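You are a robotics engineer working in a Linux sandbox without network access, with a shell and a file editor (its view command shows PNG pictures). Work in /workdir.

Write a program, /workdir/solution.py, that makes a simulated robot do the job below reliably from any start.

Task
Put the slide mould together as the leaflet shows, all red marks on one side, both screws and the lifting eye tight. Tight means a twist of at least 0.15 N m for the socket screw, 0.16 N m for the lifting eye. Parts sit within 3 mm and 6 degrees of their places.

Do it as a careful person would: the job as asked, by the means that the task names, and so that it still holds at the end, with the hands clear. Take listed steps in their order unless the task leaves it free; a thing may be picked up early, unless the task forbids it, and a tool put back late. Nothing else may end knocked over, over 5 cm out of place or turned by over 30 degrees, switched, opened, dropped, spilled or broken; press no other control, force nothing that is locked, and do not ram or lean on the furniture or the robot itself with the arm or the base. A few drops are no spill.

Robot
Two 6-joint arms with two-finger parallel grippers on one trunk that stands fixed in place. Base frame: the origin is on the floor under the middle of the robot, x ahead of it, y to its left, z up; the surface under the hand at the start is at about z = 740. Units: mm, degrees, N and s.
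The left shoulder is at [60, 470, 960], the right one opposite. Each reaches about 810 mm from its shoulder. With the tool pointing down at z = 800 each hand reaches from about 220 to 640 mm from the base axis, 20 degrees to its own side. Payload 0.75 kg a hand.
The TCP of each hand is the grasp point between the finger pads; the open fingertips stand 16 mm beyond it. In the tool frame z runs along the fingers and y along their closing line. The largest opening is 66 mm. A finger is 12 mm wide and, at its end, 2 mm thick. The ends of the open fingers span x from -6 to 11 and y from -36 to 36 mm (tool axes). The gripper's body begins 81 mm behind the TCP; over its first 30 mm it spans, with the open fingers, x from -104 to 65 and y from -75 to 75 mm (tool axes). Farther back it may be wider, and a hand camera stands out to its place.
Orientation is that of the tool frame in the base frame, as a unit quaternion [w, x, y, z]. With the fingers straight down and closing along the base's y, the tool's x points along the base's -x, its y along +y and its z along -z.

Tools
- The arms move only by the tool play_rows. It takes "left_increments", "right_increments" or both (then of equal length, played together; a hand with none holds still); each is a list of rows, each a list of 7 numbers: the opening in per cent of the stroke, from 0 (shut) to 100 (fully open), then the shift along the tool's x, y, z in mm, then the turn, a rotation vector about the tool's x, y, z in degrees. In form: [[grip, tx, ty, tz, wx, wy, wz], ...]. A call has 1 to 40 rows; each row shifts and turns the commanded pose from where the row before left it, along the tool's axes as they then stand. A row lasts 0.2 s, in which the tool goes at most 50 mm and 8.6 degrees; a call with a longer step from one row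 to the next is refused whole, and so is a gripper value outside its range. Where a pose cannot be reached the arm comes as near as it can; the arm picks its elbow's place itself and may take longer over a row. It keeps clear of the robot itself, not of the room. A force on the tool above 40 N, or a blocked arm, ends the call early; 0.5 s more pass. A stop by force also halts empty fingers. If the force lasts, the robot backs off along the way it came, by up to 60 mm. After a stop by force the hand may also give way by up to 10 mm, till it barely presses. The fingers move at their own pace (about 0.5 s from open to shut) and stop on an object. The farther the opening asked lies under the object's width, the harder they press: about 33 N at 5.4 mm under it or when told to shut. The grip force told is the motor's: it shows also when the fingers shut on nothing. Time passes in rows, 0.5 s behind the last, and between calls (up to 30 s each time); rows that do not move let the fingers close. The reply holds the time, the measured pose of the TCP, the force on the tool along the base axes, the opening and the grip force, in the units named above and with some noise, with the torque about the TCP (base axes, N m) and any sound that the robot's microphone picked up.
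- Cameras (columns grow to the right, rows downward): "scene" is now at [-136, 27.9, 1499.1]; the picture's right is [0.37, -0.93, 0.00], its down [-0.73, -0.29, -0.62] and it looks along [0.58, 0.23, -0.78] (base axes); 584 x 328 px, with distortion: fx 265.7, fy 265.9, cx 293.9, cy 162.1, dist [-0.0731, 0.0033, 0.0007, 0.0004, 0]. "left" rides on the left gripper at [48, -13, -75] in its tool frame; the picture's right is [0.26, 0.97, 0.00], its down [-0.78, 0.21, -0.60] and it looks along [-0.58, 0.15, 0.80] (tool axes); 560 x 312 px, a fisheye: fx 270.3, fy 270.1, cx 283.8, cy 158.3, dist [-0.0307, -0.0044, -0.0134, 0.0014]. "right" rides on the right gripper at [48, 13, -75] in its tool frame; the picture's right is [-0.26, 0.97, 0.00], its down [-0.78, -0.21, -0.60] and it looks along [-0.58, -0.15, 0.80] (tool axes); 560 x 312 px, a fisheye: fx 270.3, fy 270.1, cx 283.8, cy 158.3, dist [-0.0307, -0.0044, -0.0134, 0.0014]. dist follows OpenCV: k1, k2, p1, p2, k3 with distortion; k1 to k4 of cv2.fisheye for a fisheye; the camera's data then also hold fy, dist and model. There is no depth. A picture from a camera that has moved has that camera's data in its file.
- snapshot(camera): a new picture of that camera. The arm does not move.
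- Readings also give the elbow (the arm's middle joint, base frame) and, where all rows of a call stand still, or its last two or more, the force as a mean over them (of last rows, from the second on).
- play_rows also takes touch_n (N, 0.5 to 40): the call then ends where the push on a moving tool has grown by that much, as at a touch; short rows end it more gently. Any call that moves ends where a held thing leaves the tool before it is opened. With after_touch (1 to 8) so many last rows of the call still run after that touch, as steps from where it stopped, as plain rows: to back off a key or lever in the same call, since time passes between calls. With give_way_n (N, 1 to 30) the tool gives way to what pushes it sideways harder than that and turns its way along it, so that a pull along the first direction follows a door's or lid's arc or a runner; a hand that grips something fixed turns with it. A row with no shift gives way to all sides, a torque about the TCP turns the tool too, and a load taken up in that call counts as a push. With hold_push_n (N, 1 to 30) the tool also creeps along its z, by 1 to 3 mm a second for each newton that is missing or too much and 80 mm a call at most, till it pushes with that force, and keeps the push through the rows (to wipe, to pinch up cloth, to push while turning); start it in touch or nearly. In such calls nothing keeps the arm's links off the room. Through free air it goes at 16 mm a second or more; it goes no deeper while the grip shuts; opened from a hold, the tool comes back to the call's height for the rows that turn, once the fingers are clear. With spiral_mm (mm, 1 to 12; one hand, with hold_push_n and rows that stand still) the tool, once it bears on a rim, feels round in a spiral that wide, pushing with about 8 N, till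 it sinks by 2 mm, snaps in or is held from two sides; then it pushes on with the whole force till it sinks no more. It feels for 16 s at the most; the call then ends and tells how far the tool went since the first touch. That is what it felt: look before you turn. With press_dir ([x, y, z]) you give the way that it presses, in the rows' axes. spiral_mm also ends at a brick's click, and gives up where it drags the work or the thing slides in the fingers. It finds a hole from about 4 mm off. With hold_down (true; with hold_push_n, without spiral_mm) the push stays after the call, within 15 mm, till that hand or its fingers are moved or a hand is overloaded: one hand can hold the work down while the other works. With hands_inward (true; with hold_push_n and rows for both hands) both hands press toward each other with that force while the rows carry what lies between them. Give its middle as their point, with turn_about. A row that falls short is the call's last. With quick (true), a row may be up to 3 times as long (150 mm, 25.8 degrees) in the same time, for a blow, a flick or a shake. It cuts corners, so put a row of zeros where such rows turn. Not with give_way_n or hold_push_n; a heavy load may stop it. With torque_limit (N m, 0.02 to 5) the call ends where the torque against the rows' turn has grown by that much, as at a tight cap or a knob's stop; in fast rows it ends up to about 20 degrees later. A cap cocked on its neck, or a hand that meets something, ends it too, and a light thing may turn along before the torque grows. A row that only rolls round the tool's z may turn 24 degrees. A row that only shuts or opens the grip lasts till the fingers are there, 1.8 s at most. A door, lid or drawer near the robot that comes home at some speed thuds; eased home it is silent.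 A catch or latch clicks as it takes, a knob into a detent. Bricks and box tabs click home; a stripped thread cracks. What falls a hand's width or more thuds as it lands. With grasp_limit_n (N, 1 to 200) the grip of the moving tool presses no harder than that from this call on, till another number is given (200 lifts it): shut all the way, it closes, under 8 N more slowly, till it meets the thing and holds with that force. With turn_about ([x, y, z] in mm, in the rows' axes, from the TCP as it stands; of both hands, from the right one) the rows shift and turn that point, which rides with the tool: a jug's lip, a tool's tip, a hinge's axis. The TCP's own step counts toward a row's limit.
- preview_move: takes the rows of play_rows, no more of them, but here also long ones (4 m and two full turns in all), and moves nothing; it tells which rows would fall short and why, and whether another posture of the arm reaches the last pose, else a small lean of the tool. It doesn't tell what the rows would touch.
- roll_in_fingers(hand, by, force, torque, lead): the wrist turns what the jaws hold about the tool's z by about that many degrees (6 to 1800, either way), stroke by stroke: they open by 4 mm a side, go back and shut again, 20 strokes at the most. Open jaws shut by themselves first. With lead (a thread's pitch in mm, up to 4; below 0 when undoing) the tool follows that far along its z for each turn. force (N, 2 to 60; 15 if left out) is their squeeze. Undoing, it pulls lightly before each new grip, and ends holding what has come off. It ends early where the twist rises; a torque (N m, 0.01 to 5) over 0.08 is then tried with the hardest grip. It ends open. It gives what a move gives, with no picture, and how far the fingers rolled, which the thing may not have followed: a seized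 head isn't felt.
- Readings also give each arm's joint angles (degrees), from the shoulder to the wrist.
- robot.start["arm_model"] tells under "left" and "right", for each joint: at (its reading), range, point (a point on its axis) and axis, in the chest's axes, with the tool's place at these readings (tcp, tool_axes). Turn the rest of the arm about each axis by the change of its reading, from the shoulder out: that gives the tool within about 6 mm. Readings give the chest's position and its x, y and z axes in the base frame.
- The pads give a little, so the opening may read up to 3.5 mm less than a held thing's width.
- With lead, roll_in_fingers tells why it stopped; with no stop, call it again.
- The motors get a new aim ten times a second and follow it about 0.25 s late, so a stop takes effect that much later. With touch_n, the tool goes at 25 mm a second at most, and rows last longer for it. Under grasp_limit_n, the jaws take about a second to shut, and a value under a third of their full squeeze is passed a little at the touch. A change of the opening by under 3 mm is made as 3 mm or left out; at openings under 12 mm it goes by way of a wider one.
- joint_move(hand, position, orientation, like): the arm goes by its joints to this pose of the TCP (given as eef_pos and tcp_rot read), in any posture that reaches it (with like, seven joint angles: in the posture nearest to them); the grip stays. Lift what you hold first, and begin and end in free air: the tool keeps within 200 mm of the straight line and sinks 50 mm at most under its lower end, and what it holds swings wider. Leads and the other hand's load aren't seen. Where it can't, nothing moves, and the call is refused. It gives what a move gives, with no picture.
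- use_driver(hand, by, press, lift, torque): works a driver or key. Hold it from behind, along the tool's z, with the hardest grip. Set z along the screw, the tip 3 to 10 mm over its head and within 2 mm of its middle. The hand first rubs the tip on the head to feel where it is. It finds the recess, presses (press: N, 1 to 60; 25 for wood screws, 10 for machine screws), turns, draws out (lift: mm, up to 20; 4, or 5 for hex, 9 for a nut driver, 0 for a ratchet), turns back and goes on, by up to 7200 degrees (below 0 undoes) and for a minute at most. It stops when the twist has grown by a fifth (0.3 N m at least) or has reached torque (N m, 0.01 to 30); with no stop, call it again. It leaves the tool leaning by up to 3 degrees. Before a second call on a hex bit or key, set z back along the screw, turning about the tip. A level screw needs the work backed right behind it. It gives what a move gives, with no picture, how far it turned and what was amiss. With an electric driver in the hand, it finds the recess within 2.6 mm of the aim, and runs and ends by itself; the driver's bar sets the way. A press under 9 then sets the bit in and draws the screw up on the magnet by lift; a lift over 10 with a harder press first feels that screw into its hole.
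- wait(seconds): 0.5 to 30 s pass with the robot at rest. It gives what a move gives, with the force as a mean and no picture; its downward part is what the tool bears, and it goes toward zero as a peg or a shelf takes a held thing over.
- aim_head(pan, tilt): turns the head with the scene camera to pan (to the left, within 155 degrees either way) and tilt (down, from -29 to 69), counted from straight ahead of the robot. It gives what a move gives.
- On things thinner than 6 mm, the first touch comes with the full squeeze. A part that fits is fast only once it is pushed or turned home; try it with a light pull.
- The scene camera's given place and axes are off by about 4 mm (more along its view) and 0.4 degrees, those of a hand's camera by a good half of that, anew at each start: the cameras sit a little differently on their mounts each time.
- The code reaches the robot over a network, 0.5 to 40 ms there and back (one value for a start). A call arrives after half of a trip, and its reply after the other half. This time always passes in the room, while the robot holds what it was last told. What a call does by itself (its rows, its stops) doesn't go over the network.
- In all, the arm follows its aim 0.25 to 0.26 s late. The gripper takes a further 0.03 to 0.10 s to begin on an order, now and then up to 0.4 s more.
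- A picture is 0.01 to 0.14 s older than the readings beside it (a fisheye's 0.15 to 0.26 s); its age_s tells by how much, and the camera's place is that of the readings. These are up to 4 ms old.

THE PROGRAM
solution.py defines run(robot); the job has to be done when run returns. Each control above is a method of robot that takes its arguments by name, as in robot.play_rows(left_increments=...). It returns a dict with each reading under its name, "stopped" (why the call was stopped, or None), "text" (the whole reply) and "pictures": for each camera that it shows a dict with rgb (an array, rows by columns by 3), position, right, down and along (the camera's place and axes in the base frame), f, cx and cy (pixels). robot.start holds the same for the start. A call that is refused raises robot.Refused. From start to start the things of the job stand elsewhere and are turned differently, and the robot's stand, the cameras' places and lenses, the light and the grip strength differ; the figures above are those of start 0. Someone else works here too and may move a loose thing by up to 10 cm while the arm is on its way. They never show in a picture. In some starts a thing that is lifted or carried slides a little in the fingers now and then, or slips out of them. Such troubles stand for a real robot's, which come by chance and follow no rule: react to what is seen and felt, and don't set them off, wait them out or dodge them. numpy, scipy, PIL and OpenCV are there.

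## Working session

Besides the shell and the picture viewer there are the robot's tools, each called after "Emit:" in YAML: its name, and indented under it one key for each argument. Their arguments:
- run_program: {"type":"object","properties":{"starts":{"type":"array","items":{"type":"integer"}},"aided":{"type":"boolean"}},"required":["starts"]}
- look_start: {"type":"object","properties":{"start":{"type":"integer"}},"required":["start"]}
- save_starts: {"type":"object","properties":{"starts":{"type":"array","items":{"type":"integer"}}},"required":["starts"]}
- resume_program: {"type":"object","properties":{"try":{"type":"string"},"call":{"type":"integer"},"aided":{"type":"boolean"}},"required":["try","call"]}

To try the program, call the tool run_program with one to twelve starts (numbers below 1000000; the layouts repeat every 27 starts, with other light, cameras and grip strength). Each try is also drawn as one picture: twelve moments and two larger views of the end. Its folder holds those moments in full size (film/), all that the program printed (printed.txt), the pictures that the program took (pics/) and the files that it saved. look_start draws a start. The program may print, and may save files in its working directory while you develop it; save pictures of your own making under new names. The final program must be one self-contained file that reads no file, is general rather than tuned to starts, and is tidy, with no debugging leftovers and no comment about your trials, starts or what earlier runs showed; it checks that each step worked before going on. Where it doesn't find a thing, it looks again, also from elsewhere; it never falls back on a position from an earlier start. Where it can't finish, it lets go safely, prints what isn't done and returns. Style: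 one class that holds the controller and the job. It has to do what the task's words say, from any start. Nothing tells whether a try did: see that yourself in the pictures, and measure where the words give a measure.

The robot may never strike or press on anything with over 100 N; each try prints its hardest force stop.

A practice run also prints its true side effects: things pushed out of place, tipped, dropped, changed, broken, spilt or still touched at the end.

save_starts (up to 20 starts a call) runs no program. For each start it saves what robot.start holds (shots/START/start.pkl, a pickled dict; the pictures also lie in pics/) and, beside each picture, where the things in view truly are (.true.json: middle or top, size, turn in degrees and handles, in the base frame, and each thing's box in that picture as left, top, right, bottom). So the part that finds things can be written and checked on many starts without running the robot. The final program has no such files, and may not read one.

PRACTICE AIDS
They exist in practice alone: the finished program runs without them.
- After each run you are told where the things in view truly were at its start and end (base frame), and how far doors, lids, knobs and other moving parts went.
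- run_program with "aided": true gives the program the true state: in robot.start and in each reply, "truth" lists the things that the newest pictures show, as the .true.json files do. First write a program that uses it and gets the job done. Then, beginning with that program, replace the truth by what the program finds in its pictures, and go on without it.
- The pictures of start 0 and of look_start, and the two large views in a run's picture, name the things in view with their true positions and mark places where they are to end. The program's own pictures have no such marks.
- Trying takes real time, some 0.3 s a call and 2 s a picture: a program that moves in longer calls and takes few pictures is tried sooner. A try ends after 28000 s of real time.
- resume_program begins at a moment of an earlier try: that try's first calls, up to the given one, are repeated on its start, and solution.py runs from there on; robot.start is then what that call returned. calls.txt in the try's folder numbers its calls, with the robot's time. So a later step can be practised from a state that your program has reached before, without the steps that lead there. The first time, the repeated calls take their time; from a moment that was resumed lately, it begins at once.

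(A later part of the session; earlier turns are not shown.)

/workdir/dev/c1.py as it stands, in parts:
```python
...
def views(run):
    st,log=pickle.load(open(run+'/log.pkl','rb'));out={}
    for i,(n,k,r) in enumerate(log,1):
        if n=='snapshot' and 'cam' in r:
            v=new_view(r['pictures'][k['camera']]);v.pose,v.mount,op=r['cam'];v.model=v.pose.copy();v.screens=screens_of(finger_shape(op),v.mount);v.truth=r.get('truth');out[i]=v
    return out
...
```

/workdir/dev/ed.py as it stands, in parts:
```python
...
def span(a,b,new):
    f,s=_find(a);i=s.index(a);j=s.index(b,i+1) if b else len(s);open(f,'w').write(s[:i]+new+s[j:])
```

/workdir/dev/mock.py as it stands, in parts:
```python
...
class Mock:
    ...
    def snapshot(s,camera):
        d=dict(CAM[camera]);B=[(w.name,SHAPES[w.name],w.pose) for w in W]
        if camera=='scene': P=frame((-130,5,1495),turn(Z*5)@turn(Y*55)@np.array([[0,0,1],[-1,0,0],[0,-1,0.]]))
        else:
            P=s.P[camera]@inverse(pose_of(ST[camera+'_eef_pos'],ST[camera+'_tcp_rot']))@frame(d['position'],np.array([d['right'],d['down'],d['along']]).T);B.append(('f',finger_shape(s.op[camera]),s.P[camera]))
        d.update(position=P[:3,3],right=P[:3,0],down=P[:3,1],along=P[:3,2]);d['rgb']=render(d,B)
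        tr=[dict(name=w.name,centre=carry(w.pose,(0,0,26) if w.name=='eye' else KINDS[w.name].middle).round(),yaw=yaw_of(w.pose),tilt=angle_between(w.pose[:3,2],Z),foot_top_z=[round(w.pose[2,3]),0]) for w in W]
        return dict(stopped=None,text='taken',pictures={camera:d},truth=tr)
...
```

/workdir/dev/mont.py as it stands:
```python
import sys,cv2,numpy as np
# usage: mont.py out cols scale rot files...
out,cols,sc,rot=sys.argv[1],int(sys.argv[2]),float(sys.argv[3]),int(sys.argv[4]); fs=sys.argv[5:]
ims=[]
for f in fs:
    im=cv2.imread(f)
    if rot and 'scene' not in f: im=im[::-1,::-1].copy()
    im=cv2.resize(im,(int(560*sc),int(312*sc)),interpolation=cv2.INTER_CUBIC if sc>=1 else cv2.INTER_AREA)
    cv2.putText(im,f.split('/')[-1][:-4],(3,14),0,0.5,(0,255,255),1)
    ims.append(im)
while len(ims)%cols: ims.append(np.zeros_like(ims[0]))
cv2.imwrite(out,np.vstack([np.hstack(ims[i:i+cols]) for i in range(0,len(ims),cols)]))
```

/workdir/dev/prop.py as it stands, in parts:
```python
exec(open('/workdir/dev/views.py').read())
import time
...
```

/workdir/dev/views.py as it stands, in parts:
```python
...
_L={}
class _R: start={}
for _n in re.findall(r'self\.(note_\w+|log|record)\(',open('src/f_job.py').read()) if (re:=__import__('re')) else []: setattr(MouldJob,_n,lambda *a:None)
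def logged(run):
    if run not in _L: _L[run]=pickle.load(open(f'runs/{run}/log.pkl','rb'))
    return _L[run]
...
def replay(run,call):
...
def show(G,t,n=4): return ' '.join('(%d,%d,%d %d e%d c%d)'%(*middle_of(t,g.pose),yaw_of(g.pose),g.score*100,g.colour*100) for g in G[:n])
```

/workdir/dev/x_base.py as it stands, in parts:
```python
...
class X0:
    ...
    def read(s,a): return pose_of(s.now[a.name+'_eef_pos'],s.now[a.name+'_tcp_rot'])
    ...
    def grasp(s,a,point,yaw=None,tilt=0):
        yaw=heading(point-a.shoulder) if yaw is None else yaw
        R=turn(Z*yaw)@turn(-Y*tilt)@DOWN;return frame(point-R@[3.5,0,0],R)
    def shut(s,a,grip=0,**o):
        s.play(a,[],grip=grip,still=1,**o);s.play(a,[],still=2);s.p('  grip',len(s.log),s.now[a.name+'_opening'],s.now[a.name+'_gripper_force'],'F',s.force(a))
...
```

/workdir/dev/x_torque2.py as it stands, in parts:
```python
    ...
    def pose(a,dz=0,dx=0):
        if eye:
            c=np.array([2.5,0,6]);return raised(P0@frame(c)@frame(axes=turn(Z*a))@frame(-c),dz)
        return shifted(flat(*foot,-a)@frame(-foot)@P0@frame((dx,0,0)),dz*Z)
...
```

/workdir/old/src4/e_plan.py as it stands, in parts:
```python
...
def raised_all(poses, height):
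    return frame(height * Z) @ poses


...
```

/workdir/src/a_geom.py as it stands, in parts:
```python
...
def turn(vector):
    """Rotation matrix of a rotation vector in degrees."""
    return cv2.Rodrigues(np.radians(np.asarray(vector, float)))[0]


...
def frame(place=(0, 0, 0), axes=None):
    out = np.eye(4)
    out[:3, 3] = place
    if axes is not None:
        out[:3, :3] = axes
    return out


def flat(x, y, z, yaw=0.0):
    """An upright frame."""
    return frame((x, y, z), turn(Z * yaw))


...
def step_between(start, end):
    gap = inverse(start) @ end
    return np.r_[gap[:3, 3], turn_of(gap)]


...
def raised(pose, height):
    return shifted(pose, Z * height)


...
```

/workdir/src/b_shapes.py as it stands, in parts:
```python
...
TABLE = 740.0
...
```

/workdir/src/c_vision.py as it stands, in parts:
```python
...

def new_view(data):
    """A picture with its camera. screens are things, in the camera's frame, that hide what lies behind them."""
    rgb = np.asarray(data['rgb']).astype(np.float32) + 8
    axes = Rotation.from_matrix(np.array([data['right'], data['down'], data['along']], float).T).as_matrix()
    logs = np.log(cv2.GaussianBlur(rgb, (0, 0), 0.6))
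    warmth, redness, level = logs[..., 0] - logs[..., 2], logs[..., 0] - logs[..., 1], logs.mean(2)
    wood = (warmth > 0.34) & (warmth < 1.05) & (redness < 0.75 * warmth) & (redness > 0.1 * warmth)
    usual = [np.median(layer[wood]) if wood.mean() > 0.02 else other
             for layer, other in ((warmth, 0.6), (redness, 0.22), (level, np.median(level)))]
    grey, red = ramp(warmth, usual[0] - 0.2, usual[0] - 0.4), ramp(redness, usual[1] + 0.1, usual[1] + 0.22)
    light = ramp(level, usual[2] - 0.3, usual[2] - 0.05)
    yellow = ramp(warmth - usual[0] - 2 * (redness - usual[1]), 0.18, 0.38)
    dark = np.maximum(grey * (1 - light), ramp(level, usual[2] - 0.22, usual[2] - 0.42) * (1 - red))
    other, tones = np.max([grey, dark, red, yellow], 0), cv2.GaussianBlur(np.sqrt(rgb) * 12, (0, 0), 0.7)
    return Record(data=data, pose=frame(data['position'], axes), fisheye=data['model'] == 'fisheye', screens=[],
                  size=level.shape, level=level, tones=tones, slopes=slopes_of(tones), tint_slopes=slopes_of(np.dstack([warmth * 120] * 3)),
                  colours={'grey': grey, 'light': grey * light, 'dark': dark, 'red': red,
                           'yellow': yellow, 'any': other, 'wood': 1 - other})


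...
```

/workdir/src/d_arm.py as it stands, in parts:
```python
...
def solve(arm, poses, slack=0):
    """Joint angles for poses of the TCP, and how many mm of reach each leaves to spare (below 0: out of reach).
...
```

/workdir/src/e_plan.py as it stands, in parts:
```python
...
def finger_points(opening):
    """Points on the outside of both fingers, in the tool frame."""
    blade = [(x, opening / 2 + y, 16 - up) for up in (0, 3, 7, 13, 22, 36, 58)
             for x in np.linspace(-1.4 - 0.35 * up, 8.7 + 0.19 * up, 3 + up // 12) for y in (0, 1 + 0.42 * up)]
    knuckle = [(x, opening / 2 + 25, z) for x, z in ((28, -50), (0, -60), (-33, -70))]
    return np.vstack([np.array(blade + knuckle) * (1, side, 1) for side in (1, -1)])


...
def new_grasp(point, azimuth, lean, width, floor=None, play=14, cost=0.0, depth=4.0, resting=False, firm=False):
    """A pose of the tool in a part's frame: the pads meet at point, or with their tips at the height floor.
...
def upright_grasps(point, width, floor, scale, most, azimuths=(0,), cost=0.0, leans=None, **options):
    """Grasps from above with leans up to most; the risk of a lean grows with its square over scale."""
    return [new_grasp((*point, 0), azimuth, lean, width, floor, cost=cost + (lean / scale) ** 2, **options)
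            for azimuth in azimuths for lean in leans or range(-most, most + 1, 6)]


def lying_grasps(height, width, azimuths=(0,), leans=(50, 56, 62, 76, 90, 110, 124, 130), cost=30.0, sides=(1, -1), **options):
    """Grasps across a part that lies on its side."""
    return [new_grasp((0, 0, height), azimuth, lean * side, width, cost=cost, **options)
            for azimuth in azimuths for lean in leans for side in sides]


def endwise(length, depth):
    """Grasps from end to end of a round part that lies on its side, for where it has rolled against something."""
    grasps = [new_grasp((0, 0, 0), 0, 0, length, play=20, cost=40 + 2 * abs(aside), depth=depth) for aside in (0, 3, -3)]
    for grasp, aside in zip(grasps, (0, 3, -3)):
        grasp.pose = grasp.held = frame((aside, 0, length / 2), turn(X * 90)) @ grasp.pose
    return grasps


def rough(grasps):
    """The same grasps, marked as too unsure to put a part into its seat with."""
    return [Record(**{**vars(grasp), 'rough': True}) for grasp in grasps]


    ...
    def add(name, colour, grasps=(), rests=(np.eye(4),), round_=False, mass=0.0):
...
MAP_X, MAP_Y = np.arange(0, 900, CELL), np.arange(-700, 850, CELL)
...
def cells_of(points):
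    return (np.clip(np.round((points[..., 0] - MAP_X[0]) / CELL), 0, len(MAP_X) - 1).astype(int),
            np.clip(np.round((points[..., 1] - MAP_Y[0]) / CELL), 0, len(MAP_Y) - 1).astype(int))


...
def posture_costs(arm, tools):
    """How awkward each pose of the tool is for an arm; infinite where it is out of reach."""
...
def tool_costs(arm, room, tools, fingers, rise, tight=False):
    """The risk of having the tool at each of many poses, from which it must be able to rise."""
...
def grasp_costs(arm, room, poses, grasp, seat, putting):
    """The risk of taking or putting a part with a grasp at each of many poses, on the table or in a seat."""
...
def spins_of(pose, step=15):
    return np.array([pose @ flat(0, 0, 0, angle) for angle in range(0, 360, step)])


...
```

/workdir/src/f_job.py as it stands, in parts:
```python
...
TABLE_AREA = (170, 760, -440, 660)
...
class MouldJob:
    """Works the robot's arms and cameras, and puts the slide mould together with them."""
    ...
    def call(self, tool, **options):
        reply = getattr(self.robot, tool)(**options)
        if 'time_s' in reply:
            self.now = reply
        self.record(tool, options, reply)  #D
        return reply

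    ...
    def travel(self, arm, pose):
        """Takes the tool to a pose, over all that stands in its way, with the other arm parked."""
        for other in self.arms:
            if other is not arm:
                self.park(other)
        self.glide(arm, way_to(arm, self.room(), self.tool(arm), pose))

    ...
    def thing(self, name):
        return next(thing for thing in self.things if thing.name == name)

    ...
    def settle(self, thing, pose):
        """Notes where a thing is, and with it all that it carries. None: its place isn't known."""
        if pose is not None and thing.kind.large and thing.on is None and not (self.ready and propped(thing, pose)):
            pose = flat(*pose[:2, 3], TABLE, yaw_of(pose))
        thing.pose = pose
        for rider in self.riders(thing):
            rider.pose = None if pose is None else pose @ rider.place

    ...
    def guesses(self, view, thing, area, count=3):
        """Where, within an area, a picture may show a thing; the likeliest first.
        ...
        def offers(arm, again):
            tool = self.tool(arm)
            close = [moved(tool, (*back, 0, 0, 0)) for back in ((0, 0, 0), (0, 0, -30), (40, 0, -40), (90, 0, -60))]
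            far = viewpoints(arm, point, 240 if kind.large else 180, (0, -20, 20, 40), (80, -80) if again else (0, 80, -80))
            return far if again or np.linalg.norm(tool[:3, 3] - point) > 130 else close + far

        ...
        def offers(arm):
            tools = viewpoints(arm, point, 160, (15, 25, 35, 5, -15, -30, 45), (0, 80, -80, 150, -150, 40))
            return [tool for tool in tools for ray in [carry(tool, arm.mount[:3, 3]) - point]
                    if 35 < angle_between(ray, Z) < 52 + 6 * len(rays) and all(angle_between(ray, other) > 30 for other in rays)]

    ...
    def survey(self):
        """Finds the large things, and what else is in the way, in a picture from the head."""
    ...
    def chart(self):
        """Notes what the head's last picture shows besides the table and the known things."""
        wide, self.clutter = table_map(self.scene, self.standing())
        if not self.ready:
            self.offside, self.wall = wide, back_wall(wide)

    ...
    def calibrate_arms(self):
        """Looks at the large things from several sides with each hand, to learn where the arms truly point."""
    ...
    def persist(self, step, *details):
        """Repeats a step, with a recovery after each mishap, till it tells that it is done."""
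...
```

View /tmp/m.png

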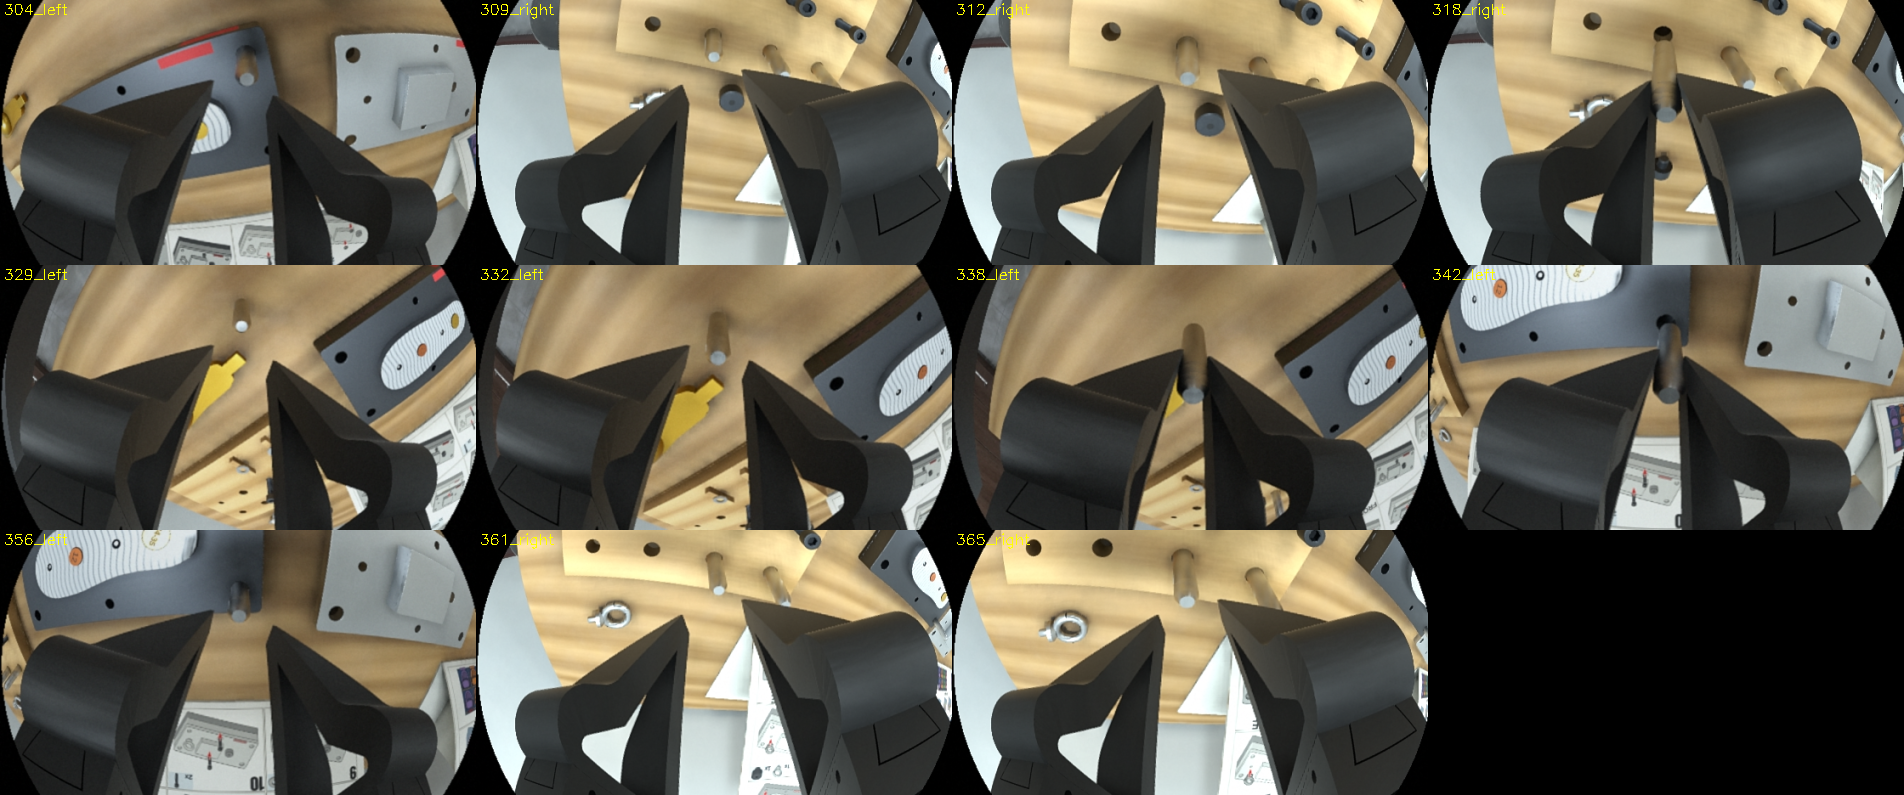

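```bash
cd /workdir; ls -d runs/*_start{4,31,58,85,112,139,166} 2>/dev/null | tail -5; cat > /tmp/t8.py <<'E'
exec(open('/workdir/dev/views.py').read())
import sys
run=sys.argv[1]
L=logged(run)
V=[v for v in L['views'] if v['part']=='bush'];print([v['call'] for v in V])
prev=[v for v in L['views'] if v['call']<V[0]['call']][-1]
s,_=replay(run,prev['call'])
for t in s.things: print(t.name,None if t.pose is None else t.pose[:3,3].round())
print([k for k in L])
E
python3 /tmp/t8.py $(ls -d runs/*_start166 | tail -1 | cut -d/ -f2); sed -n '/^def new_arm/,/^def /p' src/d_arm.py; sed -n '/^def solve/,/^def /p' src/d_arm.py;  sed -n '/^def within_reach/,/^def /p;/^def viewpoints/,/^def /p' src/*.py
```

```text
runs/047_start4
runs/048_start85
runs/049_start112
runs/050_start139
runs/052_start166
[787, 806, 809, 813]
base [471. 154. 740.]
top plate [471. 154. 791.]
cavity plate [471. 154. 765.]
core [471. 154. 782.]
rack [ 518. -137.  740.]
insert [471. 154. 765.]
bush [ 625. -128.  740.]
eye [467.  69. 792.]
key rest [269. 151. 740.]
pin [509.  51. 745.]
pin [423.  56. 745.]
pin [520. 251. 745.]
pin [434. 256. 745.]
screw [518. -62. 744.]
screw [ 518. -112.  744.]
washer [466. -62. 770.]
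washer [ 466. -112.  770.]
size plug [474. 203. 765.]
date plug [470. 136. 765.]
['calls', 'views', 'lags']
def new_arm(name, side):
    """told is the arm as its readings have it. root and zeros say where it truly stands and points.

    lag weighs the terms of lag_terms for each joint, and lag_doubt is the covariance of those weights."""
    root = frame((60, 470 * side, 960))
    return Record(name=name, sign=-side, told=Record(root=root, sign=-side, zeros=np.zeros(6)), root=root,
                  zeros=np.zeros(6), park=frame((250, 600 * side, 1050), DOWN), aim=None, command=None, parked=False,
                  opening=STROKE, opening_read=STROKE, mounts=[], mount=None, view=None,
                  lag=LAG.copy(), lag_doubt=np.tile(np.diag([0.3, 0.05, 0.15, 0.03]) ** 2, (6, 1, 1)),
                  part=None, route=None, grasp=None, hold=None, gripped=None, bumped=False, load=None)


def joint_axes(arm):
def solve(arm, poses, slack=0):
    """Joint angles for poses of the TCP, and how many mm of reach each leaves to spare (below 0: out of reach).

    A joint may be past its range by slack (degrees); it is then held at the end of it."""
    local = inverse(arm.root) @ poses
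    wrist = local[..., :3, 3] - HAND * local[..., :3, 2]
    upper, span = np.linalg.norm(UPPER_ARM), np.linalg.norm(wrist, axis=-1)
    bend = np.arccos(np.clip((span ** 2 - upper ** 2 - FOREARM ** 2) / (2 * upper * FOREARM), -1, 1))
    kink = np.arctan2(UPPER_ARM[0], UPPER_ARM[2])
    pitch = np.arccos(wrist[..., 2] / span) - np.arctan2(FOREARM * np.sin(bend), upper + FOREARM * np.cos(bend)) + bend
    swing = np.arctan2(wrist[..., 1], wrist[..., 0])
    side = np.stack([-np.sin(swing), np.cos(swing), 0 * swing], -1)
    ahead = np.stack([np.cos(swing) * np.sin(pitch), np.sin(swing) * np.sin(pitch), np.cos(pitch)], -1)
    rest = np.stack([np.cross(side, ahead), side, ahead], -2) @ local[..., :3, :3]
    joints = np.degrees(np.stack([arm.sign * swing, pitch - bend - kink, bend + kink,
                                  arm.sign * np.arctan2(rest[..., 1, 2], rest[..., 0, 2]),
                                  np.arccos(np.clip(rest[..., 2, 2], -1, 1)),
                                  arm.sign * np.arctan2(rest[..., 2, 1], -rest[..., 2, 0])], -1))
    read = (joints - arm.zeros + 180) % 360 - 180
    allowed = ((read > LOWEST - slack) & (read < HIGHEST + slack)).all(-1) & (span > 170)
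    joints = (read.clip(LOWEST, HIGHEST) if slack else read) + arm.zeros
    return joints, np.where(allowed, reach_at(arm, wrist[..., 2]) - np.hypot(wrist[..., 0], wrist[..., 1]), -1)


def as_read(arm, poses):
def within_reach(arm, pose, spare=12):
    """The pose, drawn toward the shoulder as far as that is needed to reach it."""
    wrist = carry(pose, -HAND * Z) - arm.root[:3, 3]
    return shifted(pose, -unit(wrist * (1, 1, 0)) * max(0, np.hypot(*wrist[:2]) - reach_at(arm, wrist[2]) + spare))


def lag_terms(arm, joints, way):
def viewpoints(arm, point, distance, tilts, rolls, lowest=0):
    """Poses of the tool from which the hand's camera looks at a point."""
    target = carry(arm.mount, distance * unit(Z - 0.2 * Y))
    tools = []
    for roll in rolls:
        for tilt in tilts:
            axes = turn(Z * heading(point - arm.root[:3, 3])) @ turn(-Y * tilt) @ DOWN @ turn(Z * roll)
            tool = frame(point - axes @ target, axes)
            tools.append(raised(tool, max(0, lowest - tool[2, 3])))
    return tools


def new_sighting(arm, joints, view, thing, found):
```

```bash
cd /workdir; cat > /tmp/t9.py <<'E'
exec(open('/workdir/dev/views.py').read())
import time
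run='052_start166'
s,_=replay(run,787)
bush=s.thing('bush');arm=s.arms[1]
def load(f):
    d=json.load(open(f[:-3]+'json'));d=d.get('camera',d)
    return new_view(dict(d,rgb=cv2.imread(f)[...,::-1]))
s.scene=load('runs/054_start193/pics/707_scene.png');s.chart()
room=s.room(bush)
print('wall at',[(y,MAP_X[np.argmax(s.wall[:,cells_of(np.array([0,y,0]))[1]]>0)]) for y in range(-200,100,20)])
for place in ((710,-123),(730,-123),(745,-123),(690,-90),(740,-200)):
  point=np.array([*place,TABLE+24.])
  out=[]
  for lean in (30,38,45,52,60,65):
    tools=np.array([pose@new_grasp((0,0,0),0,l,0,0,depth=0).pose for l in (lean,-lean) for pose in spins_of(frame(point))])
    c=tool_costs(arm,room,frame(2*Z)@tools,finger_points(0),30)
    out.append((lean,int(np.isfinite(c).sum()),round(c.min(),1),int(np.isfinite(posture_costs(arm,tools)).sum())))
  print(place,out)
  for rest in (1,2):
    out=[]
    for yaw in range(0,360,30):
        pose=flat(*place,TABLE,yaw)@bush.kind.rests[rest]
        c=[grasp_costs(arm,room,spins_of(pose,15),g,None,False).min() for g in bush.kind.grasps]
        out.append(round(min(c),1))
    print('  rest',rest,out)
E
python3 /tmp/t9.py; F=$(ls runs/054_start193/pics/*.png | awk -F/ '{split($NF,a,"_"); if (a[1]>=707 && a[1]<=725 && a[2]!="scene.png") print}'); python3 dev/mont.py /tmp/m.png 3 1.1 0 $F; sed -n '/bush/p' src/b_shapes.py
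```

```text
wall at [(-200, np.float64(0.0)), (-180, np.float64(0.0)), (-160, np.float64(0.0)), (-140, np.float64(0.0)), (-120, np.float64(0.0)), (-100, np.float64(0.0)), (-80, np.float64(0.0)), (-60, np.float64(870.0)), (-40, np.float64(648.0)), (-20, np.float64(638.0)), (0, np.float64(638.0)), (20, np.float64(638.0)), (40, np.float64(638.0)), (60, np.float64(638.0)), (80, np.float64(638.0))]
(710, -123) [(30, 0, np.float64(inf), 0), (38, 0, np.float64(inf), 0), (45, 2, np.float64(12.5), 2), (52, 2, np.float64(5.9), 4), (60, 2, np.float64(8.3), 4), (65, 0, np.float64(inf), 4)]
  rest 1 [np.float64(inf), np.float64(inf), np.float64(inf), np.float64(inf), np.float64(inf), np.float64(inf), np.float64(inf), np.float64(inf), np.float64(inf), np.float64(inf), np.float64(15.1), np.float64(inf)]
  rest 2 [np.float64(inf), np.float64(inf), np.float64(inf), np.float64(inf), np.float64(inf), np.float64(inf), np.float64(inf), np.float64(inf), np.float64(inf), np.float64(inf), np.float64(14.5), np.float64(inf)]
(730, -123) [(30, 0, np.float64(inf), 0), (38, 0, np.float64(inf), 0), (45, 0, np.float64(inf), 0), (52, 0, np.float64(inf), 0), (60, 0, np.float64(inf), 0), (65, 0, np.float64(inf), 0)]
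  rest 1 [np.float64(inf), np.float64(inf), np.float64(inf), np.float64(inf), np.float64(inf), np.float64(inf), np.float64(inf), np.float64(inf), np.float64(inf), np.float64(inf), np.float64(inf), np.float64(inf)]
  rest 2 [np.float64(inf), np.float64(inf), np.float64(inf), np.float64(inf), np.float64(inf), np.float64(inf), np.float64(inf), np.float64(inf), np.float64(inf), np.float64(inf), np.float64(inf), np.float64(inf)]
(745, -123) [(30, 0, np.float64(inf), 0), (38, 0, np.float64(inf), 0), (45, 0, np.float64(inf), 0), (52, 0, np.float64(inf), 0), (60, 0, np.float64(inf), 0), (65, 0, np.float64(inf), 0)]
  rest 1 [np.float64(inf), np.float64(inf), np.float64(inf), np.float64(inf), np.float64(inf), np.float64(inf), np.float64(inf), np.float64(inf), np.float64(inf), np.float64(inf), np.float64(inf), np.float64(inf)]
  rest 2 [np.float64(inf), np.float64(inf), np.float64(inf), np.float64(inf), np.float64(inf), np.float64(inf), np.float64(inf), np.float64(inf), np.float64(inf), np.float64(inf), np.float64(inf), np.float64(inf)]
(690, -90) [(30, 0, np.float64(inf), 0), (38, 0, np.float64(inf), 0), (45, 2, np.float64(9.7), 2), (52, 2, np.float64(5.8), 4), (60, 1, np.float64(8.8), 4), (65, 0, np.float64(inf), 4)]
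  rest 1 [np.float64(inf), np.float64(inf), np.float64(inf), np.float64(inf), np.float64(inf), np.float64(inf), np.float64(inf), np.float64(inf), np.float64(inf), np.float64(inf), np.float64(12.2), np.float64(inf)]
  rest 2 [np.float64(inf), np.float64(inf), np.float64(inf), np.float64(inf), np.float64(inf), np.float64(inf), np.float64(inf), np.float64(inf), np.float64(inf), np.float64(inf), np.float64(13.2), np.float64(inf)]
(740, -200) [(30, 0, np.float64(inf), 0), (38, 0, np.float64(inf), 0), (45, 4, np.float64(5.1), 4), (52, 4, np.float64(5.3), 5), (60, 2, np.float64(5.8), 4), (65, 2, np.float64(6.3), 5)]
  rest 1 [np.float64(inf), np.float64(24.8), np.float64(inf), np.float64(inf), np.float64(inf), np.float64(inf), np.float64(inf), np.float64(inf), np.float64(inf), np.float64(8.6), np.float64(6.4), np.float64(inf)]
  rest 2 [np.float64(inf), np.float64(inf), np.float64(25.1), np.float64(inf), np.float64(14.6), np.float64(inf), np.float64(inf), np.float64(inf), np.float64(inf), np.float64(11.2), np.float64(6.5), np.float64(inf)]
                                             'date plug', 'bush', 'screw hole', 'key rest', 'taper', 'butt')}
    add_rod(shapes['bush'], 0, 0, 5.95, 0, 11, top=False)
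    add_rod(shapes['bush'], 0, 0, 11.95, 11, 25.5)
```

View /tmp/m.png

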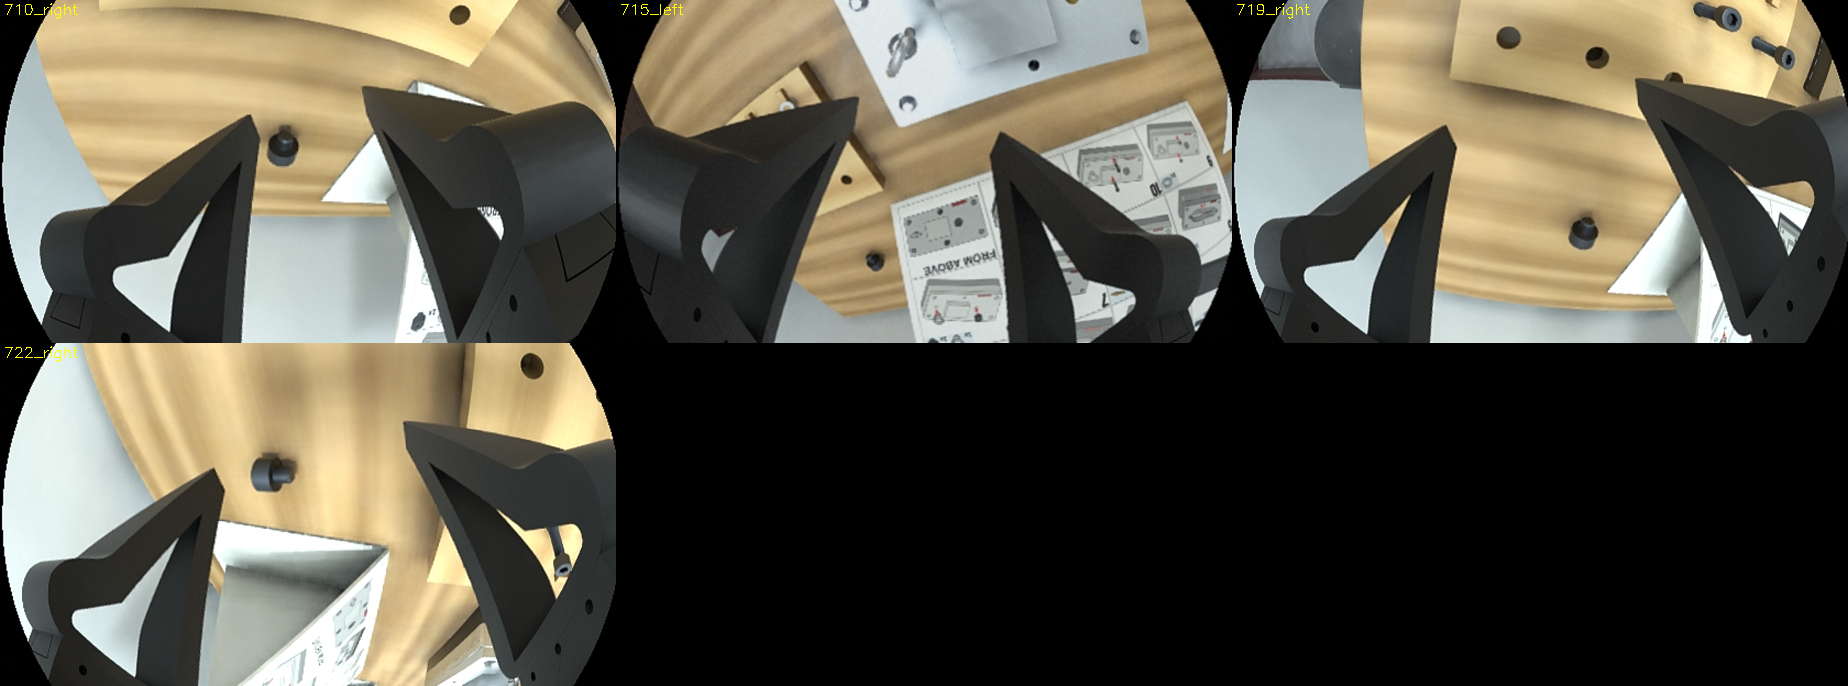

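```bash
cd /workdir; cp -r src old/src18; cat > /tmp/e1.py <<'E'
exec(open('/workdir/dev/ed.py').read())
span('def new_view(data):','    wood = (warmth > 0.34)','''def tints_of(data):
    """The warmth, redness and level of each pixel of a picture, as logarithms."""
    logs = np.log(cv2.GaussianBlur(np.asarray(data['rgb']).astype(np.float32) + 8, (0, 0), 0.6))
    return logs[..., 0] - logs[..., 2], logs[..., 0] - logs[..., 1], logs.mean(2)


def cast_of(data):
    """The warmth and redness that a camera gives to the greys of a wide view, beyond what does no harm."""
    warmth, redness, level = tints_of(data)
    lit = level >= min(np.log(45), np.percentile(level, 70))
    greys = lit & (np.abs(warmth - np.percentile(warmth[lit], 15)) < 0.08)
    cast = np.array([np.median(warmth[greys]), np.median(redness[greys])])
    return (cast - cast.clip((-0.05, -0.04), (0.12, 0.06))).tolist()


def new_view(data, cast):
    """A picture with its camera. screens are things, in the camera's frame, that hide what lies behind them."""
    rgb = np.asarray(data['rgb']).astype(np.float32) + 8
    axes = Rotation.from_matrix(np.array([data['right'], data['down'], data['along']], float).T).as_matrix()
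    warmth, redness, level = tints_of(data)
    warmth, redness = warmth - cast[0], redness - cast[1]
''')
E
cat dev/ed.py; grep -n "new_view" src/*.py dev/*.py | grep -v "^src/c_vision.py.*def " | cut -c1-170 | head -30
```

```text
import glob
def _find(a):
    hits=[(f,open(f).read()) for f in sorted(glob.glob('/workdir/src/[a-f]_*.py'))];hits=[(f,s) for f,s in hits if a in s]
    assert len(hits)==1 and hits[0][1].count(a)==1,('NOT UNIQUE',a[:80],[(f,s.count(a)) for f,s in hits]);return hits[0]
def sub(a,b):
    f,s=_find(a);open(f,'w').write(s.replace(a,b))
def span(a,b,new):
    f,s=_find(a);i=s.index(a);j=s.index(b,i+1) if b else len(s);open(f,'w').write(s[:i]+new+s[j:])
src/f_job.py:315:        view = new_view(self.call('snapshot', camera=arm.name)['pictures'][arm.name])
src/f_job.py:690:        return new_view(self.call('snapshot', camera='scene')['pictures']['scene'])
dev/bundle.py:9:        v=new_view(d);m,c=M[d['cam']];v.pose=v.pose@c;v.read=v.pose.copy();v.mount=m;v.screens=screens_of(finger_shape(d['rep'][d['cam']+'_opening']),m);o
dev/c1.py:7:            v=new_view(r['pictures'][k['camera']]);v.pose,v.mount,op=r['cam'];v.model=v.pose.copy();v.screens=screens_of(finger_shape(op),v.mount);v.truth=r.g
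dev/holes2.py:4:    v=new_view(h['data']);v.pose=h['pose'];v.screens=[new_body(SHAPES[h['part']] if p else finger_shape(h['opening']),q) for p,q in h['screens']];return v
dev/lib.py:12:        v=new_view(r['pictures'][k['camera']]);v.truth={};v.hand=k['camera'];v.rep=last
dev/sc.py:7:            v=new_view(r['pictures']['scene']);v.truth={}
dev/views.py:16:    v=new_view(dict(V['data'],rgb=cv2.imread(f)[...,::-1]))
dev/views.py:26:    v=new_view(dict(d,rgb=cv2.imread(f)[...,::-1]))
dev/x_base.py:71:        d=s.call('snapshot',camera=a.name)['pictures'][a.name];v=new_view(d);op=s.now[a.name+'_opening']
```

```bash
cd /workdir; sed -i 's/def new_view(data, cast):/def new_view(data, cast=(0, 0)):/' /tmp/e1.py; cat >> /tmp/e1.py <<'E'
sub("""        view = new_view(self.call('snapshot', camera=arm.name)['pictures'][arm.name])
""","""        view = self.snapshot(arm.name)
""")
sub("""        return new_view(self.call('snapshot', camera='scene')['pictures']['scene'])
""","""        return self.snapshot('scene')
""")
sub('''    def look(self, arm):
''','''    def snapshot(self, camera):
        return new_view(self.call('snapshot', camera=camera)['pictures'][camera], self.casts[camera])

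    def look(self, arm):
''')
sub("""        self.robot, self.now = robot, robot.start
""","""        self.robot, self.now = robot, robot.start
        self.casts = {camera: cast_of(data) for camera, data in robot.start['pictures'].items()}
""")
sub("""    def get_ready(self):
        self.call('aim_head', pan=5, tilt=55)
        self.survey()
        self.calibrate_arms()
        self.survey()
""",'''    def get_bearings(self):
        """Finds the large things from the head, turning that if some don't show, and calibrates the arms by them."""
        for pan, tilt in HEAD_AIMS:
            self.call('aim_head', pan=pan, tilt=tilt)
            self.survey()
            if all(thing.pose is not None for thing in self.things[:5]):
                break
        self.call('aim_head', pan=HEAD_AIMS[0][0], tilt=HEAD_AIMS[0][1])
        self.calibrate_arms()
        return True

    def get_ready(self):
        self.persist(self.get_bearings)
        self.survey()
''')
sub("""SURVEY = {""","""HEAD_AIMS = ((5, 55), (25, 48), (-15, 48))
SURVEY = {""")
span("""        tools = np.array([pose @ new_grasp((0, 0, 0), 0, lean, 0, 0, depth=0).pose""","""        arm.opening = 0
        self.travel(arm, raised(tool, height + 25))""","""        room, offers = self.room(part), []
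        for leans in ((0, -15, 15, -30, 30), (-42, 42, -52, 52, 60)):
            tools = np.array([pose @ new_grasp((0, 0, 0), 0, lean, 0, 0, depth=0).pose
                              for point in points for lean in leans for pose in spins_of(frame(point))])
            for arm in self.arms:
                turns = np.array([np.linalg.norm(step_between(self.tool(arm), tool)[3:]) for tool in tools])
                costs = np.max([tool_costs(arm, room, frame(step + 2 * Z) @ tools, finger_points(0), 30) for step in (0, shift)], 0)
                costs += turns / 60 + 8 * (1 + tools[:, 2, 2]) + 2 * arm.parked + np.arange(len(tools)) // 120
                offers.append((costs.min(), arm, tools[costs.argmin()]))
            cost, arm, tool = min(offers, key=lambda offer: offer[0])
            if np.isfinite(cost):
                break
        else:
            return None, None
""")
sub('''def wall_grasps(side):''','''def skewed(grasps, height, angles, cost):
    """The same grasps on a lying part with the jaws turned about the upright through it, so that they turn it as they shut."""
    return [Record(**{**vars(grasp), 'pose': frame(height * Z, turn(X * angle)) @ frame(-height * Z) @ grasp.pose,
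                      'cost': grasp.cost + cost + abs(angle)}) for grasp in grasps for angle in angles]


def wall_grasps(side):''')
sub("""    add('bush', 'dark', upright_grasps((0, 0), 24, 14, 10, 60) + rough(lying_grasps(19, 24) + endwise(25.5, 4)),
""","""    afar = lying_grasps(18, 24, leans=(32, 41, 139, 148), play=26)
    add('bush', 'dark', upright_grasps((0, 0), 24, 14, 10, 60)
        + rough(lying_grasps(19, 24) + endwise(25.5, 4) + skewed(afar, 18, (0, 13, -13, 26, -26), 25)),
""")
E
python3 /tmp/e1.py && sed -i 's/^class _R: start={}/class _R: start={"pictures":{}}/' dev/views.py && cat > /tmp/t5.py <<'E'
exec(open('/workdir/dev/views.py').read())
def data(f):
    d=json.load(open(f[:-3]+'json'));d=d.get('camera',d)
    return dict(d,rgb=cv2.imread(f)[...,::-1])
for r in ('054_start194','054_start193','050_start138','050_start145'):
  casts={c:cast_of(data(f'runs/{r}/pics/000_{c}.png')) for c in ('scene','left','right')};print(r,casts)
  s=MouldJob(_R());v=new_view(data(f'runs/{r}/pics/008_scene.png'),casts['scene']);s.overlook=lambda:v
  for t in s.things[:5]:
    G=s.guesses(v,t,TABLE_AREA);print(' ',t.name,show(G,t,2))
    if G[0].score>0.45: s.settle(t,G[0].pose)
E
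python3 /tmp/t5.py; python3 /tmp/t9.py | sed 's/np.float64//g'
```

```text
054_start194 {'scene': [0.22582090377807618, 0.12558692932128906], 'left': [0.0, 0.0], 'right': [0.01096857070922852, 0.0]}
  base (472,222,753 -136 e86 c95) (470,487,749 109 e69 c67)
  top plate (477,492,753 109 e84 c95) (478,492,753 109 e84 c95)
  cavity plate (284,491,754 -89 e90 c77) (284,492,753 -89 e90 c76)
  core (368,-82,754 -93 e82 c84) (370,-82,752 -93 e82 c81)
  rack (536,-135,753 -99 e74 c74) (424,-152,755 65 e19 c36)
054_start193 {'scene': [0.0, 0.0], 'left': [0.0, 0.0], 'right': [-0.037818384170532224, -0.03273542881011963]}
  base (468,154,756 -93 e85 c96) (508,429,749 -96 e80 c72)
  top plate (511,430,757 -96 e87 c101) (513,431,755 -96 e87 c98)
  cavity plate (331,421,753 -83 e88 c63) (330,421,754 -83 e89 c59)
  core (364,-100,751 -91 e84 c82) (364,-100,752 -91 e85 c81)
  rack (514,-132,757 -89 e79 c77) (413,-170,754 75 e19 c36)
050_start138 {'scene': [-0.10560388565063476, -0.09199853897094726], 'left': [0.0, 0.0], 'right': [0.0, 0.0]}
  base (481,145,759 2 e86 c108) (486,146,754 1 e63 c100)
  top plate (503,373,757 104 e82 c92) (503,373,758 104 e83 c91)
  cavity plate (317,488,756 -90 e89 c59) (317,488,756 -90 e89 c59)
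  core (390,-53,752 -98 e83 c69) (383,-54,753 79 e51 c81)
  rack (537,-138,757 -83 e72 c78) (527,-133,754 -76 e37 c54)
050_start145 {'scene': [0.0, 0.0], 'left': [0.0016173171997070357, 0.0], 'right': [0.19598091125488282, 0.13141626358032227]}
wall at [(-200, (0.0)), (-180, (0.0)), (-160, (0.0)), (-140, (0.0)), (-120, (0.0)), (-100, (0.0)), (-80, (0.0)), (-60, (870.0)), (-40, (648.0)), (-20, (638.0)), (0, (638.0)), (20, (638.0)), (40, (638.0)), (60, (638.0)), (80, (638.0))]
(710, -123) [(30, 0, (inf), 0), (38, 0, (inf), 0), (45, 2, (12.5), 2), (52, 2, (5.9), 4), (60, 2, (8.3), 4), (65, 0, (inf), 4)]
  rest 1 [(inf), (inf), (inf), (inf), (inf), (inf), (inf), (inf), (inf), (18.4), (15.1), (20.9)]
  rest 2 [(inf), (inf), (inf), (inf), (inf), (inf), (inf), (inf), (inf), (inf), (14.5), (inf)]
(730, -123) [(30, 0, (inf), 0), (38, 0, (inf), 0), (45, 0, (inf), 0), (52, 0, (inf), 0), (60, 0, (inf), 0), (65, 0, (inf), 0)]
  rest 1 [(inf), (inf), (inf), (inf), (inf), (inf), (inf), (inf), (inf), (inf), (inf), (inf)]
  rest 2 [(inf), (inf), (inf), (inf), (inf), (inf), (inf), (inf), (inf), (inf), (inf), (inf)]
(745, -123) [(30, 0, (inf), 0), (38, 0, (inf), 0), (45, 0, (inf), 0), (52, 0, (inf), 0), (60, 0, (inf), 0), (65, 0, (inf), 0)]
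  rest 1 [(inf), (inf), (inf), (inf), (inf), (inf), (inf), (inf), (inf), (inf), (inf), (inf)]
  rest 2 [(inf), (inf), (inf), (inf), (inf), (inf), (inf), (inf), (inf), (inf), (inf), (inf)]
(690, -90) [(30, 0, (inf), 0), (38, 0, (inf), 0), (45, 2, (9.7), 2), (52, 2, (5.8), 4), (60, 1, (8.8), 4), (65, 0, (inf), 4)]
  rest 1 [(inf), (inf), (inf), (inf), (inf), (inf), (inf), (inf), (inf), (22.6), (12.2), (21.1)]
  rest 2 [(inf), (inf), (inf), (inf), (inf), (inf), (inf), (inf), (inf), (inf), (13.2), (inf)]
(740, -200) [(30, 0, (inf), 0), (38, 0, (inf), 0), (45, 4, (5.1), 4), (52, 4, (5.3), 5), (60, 2, (5.8), 4), (65, 2, (6.3), 5)]
  rest 1 [(inf), (24.8), (24.0), (18.1), (18.7), (33.7), (inf), (inf), (15.7), (6.7), (6.4), (15.2)]
  rest 2 [(inf), (inf), (25.1), (inf), (14.6), (inf), (inf), (inf), (inf), (11.2), (6.5), (inf)]
Traceback (most recent call last):
  File "/tmp/t5.py", line 7, in <module>
    s=MouldJob(_R());v=new_view(data(f'runs/{r}/pics/008_scene.png'),casts['scene']);s.overlook=lambda:v
                                ~~~~^^^^^^^^^^^^^^^^^^^^^^^^^^^^^^^^
  File "/tmp/t5.py", line 3, in data
    d=json.load(open(f[:-3]+'json'));d=d.get('camera',d)
                ~~~~^^^^^^^^^^^^^^^
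FileNotFoundError: [Errno 2] No such file or directory: 'runs/050_start145/pics/008_scene.json'
```

```bash
cd /workdir; sed -n '1,40p' src/d_arm.py; sed -n '/^def reach_at/,/^def /p;/^def joint_path/,/^def /p' src/*.py; sed -n '/^def way_to/,/^def way_back/p' src/e_plan.py | head -70; cat > /tmp/t10.py <<'E'
exec(open('/tmp/t9.py').read().split("for place in")[0])
for lean in (30,38,45,52,60,65):
  o=[]
  for z in (12,24):
    point=np.array([710,-123,TABLE+z])
    tools=np.array([pose@new_grasp((0,0,0),0,l,0,0,depth=0).pose for l in (lean,-lean) for pose in spins_of(frame(point),3)])
    o.append((solve(arm,tools)[1].max().round(1),solve(arm,raised_all(tools,45))[1].max().round(1)))
  print(lean,o)
E
python3 /tmp/t10.py | tail -6 | sed 's/np.float64//g'
```

```text
# ---------------------------------------------------------------- arms

DOWN = np.diag([-1.0, 1.0, -1.0])
UPPER_ARM, FOREARM, HAND = np.array([59.5, 0, 300]), 300.0, 199.75
LINKS = (0 * Z, 0 * Z, UPPER_ARM, FOREARM * Z, 0 * Z, 0 * Z)
LOWEST = np.array([-175, -104, 2, -174, 6, -174.0])
HIGHEST = np.array([175, 75, 178, 174, 125, 174.0])
STEEPEST = 69.6
LIFTABLE = 12.6
STROKE = 66.0
LAG = np.array([[0, 0, -0.15, 0], [0.15, 0.15, -0.4, -0.09], [0.1, 0.05, -0.3, -0.05],
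                [0, 0, -0.3, 0], [0, 0, -0.32, 0], [0, 0, -0.3, 0]])


def new_arm(name, side):
    """told is the arm as its readings have it. root and zeros say where it truly stands and points.

    lag weighs the terms of lag_terms for each joint, and lag_doubt is the covariance of those weights."""
    root = frame((60, 470 * side, 960))
    return Record(name=name, sign=-side, told=Record(root=root, sign=-side, zeros=np.zeros(6)), root=root,
                  zeros=np.zeros(6), park=frame((250, 600 * side, 1050), DOWN), aim=None, command=None, parked=False,
                  opening=STROKE, opening_read=STROKE, mounts=[], mount=None, view=None,
                  lag=LAG.copy(), lag_doubt=np.tile(np.diag([0.3, 0.05, 0.15, 0.03]) ** 2, (6, 1, 1)),
                  part=None, route=None, grasp=None, hold=None, gripped=None, bumped=False, load=None)


def joint_axes(arm):
    return Z * arm.sign, Y, Y, Z * arm.sign, Y, Z * arm.sign


def links(arm, joints):
    """Frames at the shoulder's two joints, the elbow, the wrist's three joints and the TCP."""
    frames = [arm.root]
    for angle, axis, link in zip(joints, joint_axes(arm), LINKS):
        frames.append(frames[-1] @ frame(link, turn(axis * angle)))
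    return frames[1:] + [frames[-1] @ frame(HAND * Z)]


def pose_at(arm, joints):
    return links(arm, joints)[-1]
def reach_at(arm, height):
    """How far out from the shoulder the wrist can get, at a height over it."""
    elbow = turn(Y * (STEEPEST + arm.zeros[1])) @ UPPER_ARM
    bent = elbow[0] + np.sqrt(np.clip(FOREARM ** 2 - (height - elbow[2]) ** 2, 0, None))
    stretched = np.sqrt(np.clip((np.linalg.norm(UPPER_ARM) + FOREARM) ** 2 - height ** 2, 0, None))
    return np.where(height < 2 * elbow[2], bent, stretched)


def solve(arm, poses, slack=0):
def joint_path(arm, poses):
    joints, spare = solve(arm, np.array([within_reach(arm, pose, 2) for pose in poses]), 5)
    if (spare < 0).any():
        raise RuntimeError(f'the {arm.name} arm cannot reach there')
    return joints


def straight(start, end, step):
def way_to(arm, room, start, end):
    """Joint angles for a way from one pose of the tool to another: up, across and down again."""
    points = bulk(arm)
    far = np.linalg.norm((start - end)[:2, 3]) > 130
    heavy = bool(arm.load and arm.load.mass > 0.5)
    wanted = 35 if arm.part and arm.part.kind.large else 14
    best = None
    for level in (80, 110, 140, 180, 230) if far else (0, 40, 80, 110, 140, 180):
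        ends = [within_reach(arm, raised(pose, max(0, TABLE + level - carry(pose, points)[:, 2].min())), 8)
                if carry(pose, points)[:, 2].min() < TABLE + level - 3 else pose for pose in (start, end)]
        joints, spare = solve(arm, np.array(ends), 5)
        if spare.min() < 0:
            continue
        change = joints[1] - joints[0]
        count = int(np.abs(change * (1, 1, 1, 0.7, 0.7, 0.6)).max() / (2.2 if heavy else 3.6)) + 2
        share = (0.5 - 0.5 * np.cos(np.linspace(0, np.pi, count + 1)))[1:, None]
        for lead in (0, 1, -1):
            across = joints[0] + change * (share + lead * share * (1 - share) * (1, -1, -1, 0, -1, 0))
            gaps = clearance(arm, room, np.array(ends + [pose_at(arm, angles) for angles in across]), points)
            gap = min(gaps[2:].min() - min(wanted, gaps[:2].min() - 4), 0) - 0.01 * max(0, wanted - gaps[:2].min()) * far
            if best is None or gap > best[0]:
                best = gap, ends, across
        if best[0] == 0:
            break
    if best is None:
        raise RuntimeError(f'the {arm.name} arm cannot reach there')
    _, ends, across = best
    step = 10 if heavy else 18
    up = [joint_path(arm, straight(start, ends[0], step))] if ends[0] is not start else []
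    down = [joint_path(arm, straight(ends[1], end, step))] if ends[1] is not end else []
    return np.vstack(up + [across] + down)


def longest_run(costs, most):
    """First and last index of the cheapest stretch of finite costs, at most so long; longer is much better."""
    best = (np.inf, 0, 0)
    for first in range(len(costs)):
        for last in range(first + 3, min(len(costs), first + most + 1)):
            stretch = costs[first:last + 1]
            best = min(best, (stretch.max() / 2 + stretch.mean() + 90 / (last - first), first, last))
    return best


def strokes_at(arm, room, foot, eye):
    """Poses of the tool, ten degrees apart and clockwise, for a stroke on a screw or the eye that starts at foot.

    They are at the height for its last turns; fall is how much higher they are for its first.
    On a screw the closing line stays level. The eye's round bar lets the tool roll about a leaning axis.
    Where strokes would else be short, the backs of the fingers may brush the plate's boss."""
    radial = heading(foot - arm.root[:3, 3])
    turning, best = TURNING['eye' if eye else 'screw'], None
    for lean in range(0, 37, 6) if eye else range(-36, 37, 6):
        if eye:
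            leaning = turn(Z * radial) @ turn(-Y * lean) @ DOWN
            turns = [leaning @ turn(Z * roll) for roll in range(-180, 181, 10)]
            poses = np.array([frame(foot + 41.5 * Z - axes @ (2.5, 0, 6), axes) for axes in turns])
        else:
            height = 47.1 + max(0, 6 * np.sin(np.radians(abs(lean))) - 1.3)
            hold = new_grasp((0, 0, height), 0, lean, 13, depth=1.5).pose
            poses = np.array([flat(*foot, radial - angle) @ hold for angle in range(-180, 181, 10)])
        for brushing in [False] if eye else [False, True]:
            costs = tool_costs(arm, room, poses, finger_points(turning.opening), 20, brushing)
            cost, first, last = longest_run(costs, 19 if eye else 15)
            cost += (lean / 9) ** 2 + 12 * brushing
            if np.isfinite(cost) and (not eye or last - first == 19) and (best is None or cost < best.cost):
                best = Record(arm=arm, cost=cost, poses=poses[first:last + 1], **vars(turning))
    return best


def first_stroke(arm, room, start, foot):
30 [((-1.0), (-1.0)), ((-1.0), (-1.0))]
38 [((-1.0), (-1.0)), ((-1.0), (-1.0))]
45 [((1.3), (13.9)), ((5.4), (16.0))]
52 [((10.9), (26.9)), ((16.0), (29.8))]
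60 [((13.9), (33.6)), ((20.3), (37.7))]
65 [((14.3), (37.3)), ((21.3), (42.2))]
```

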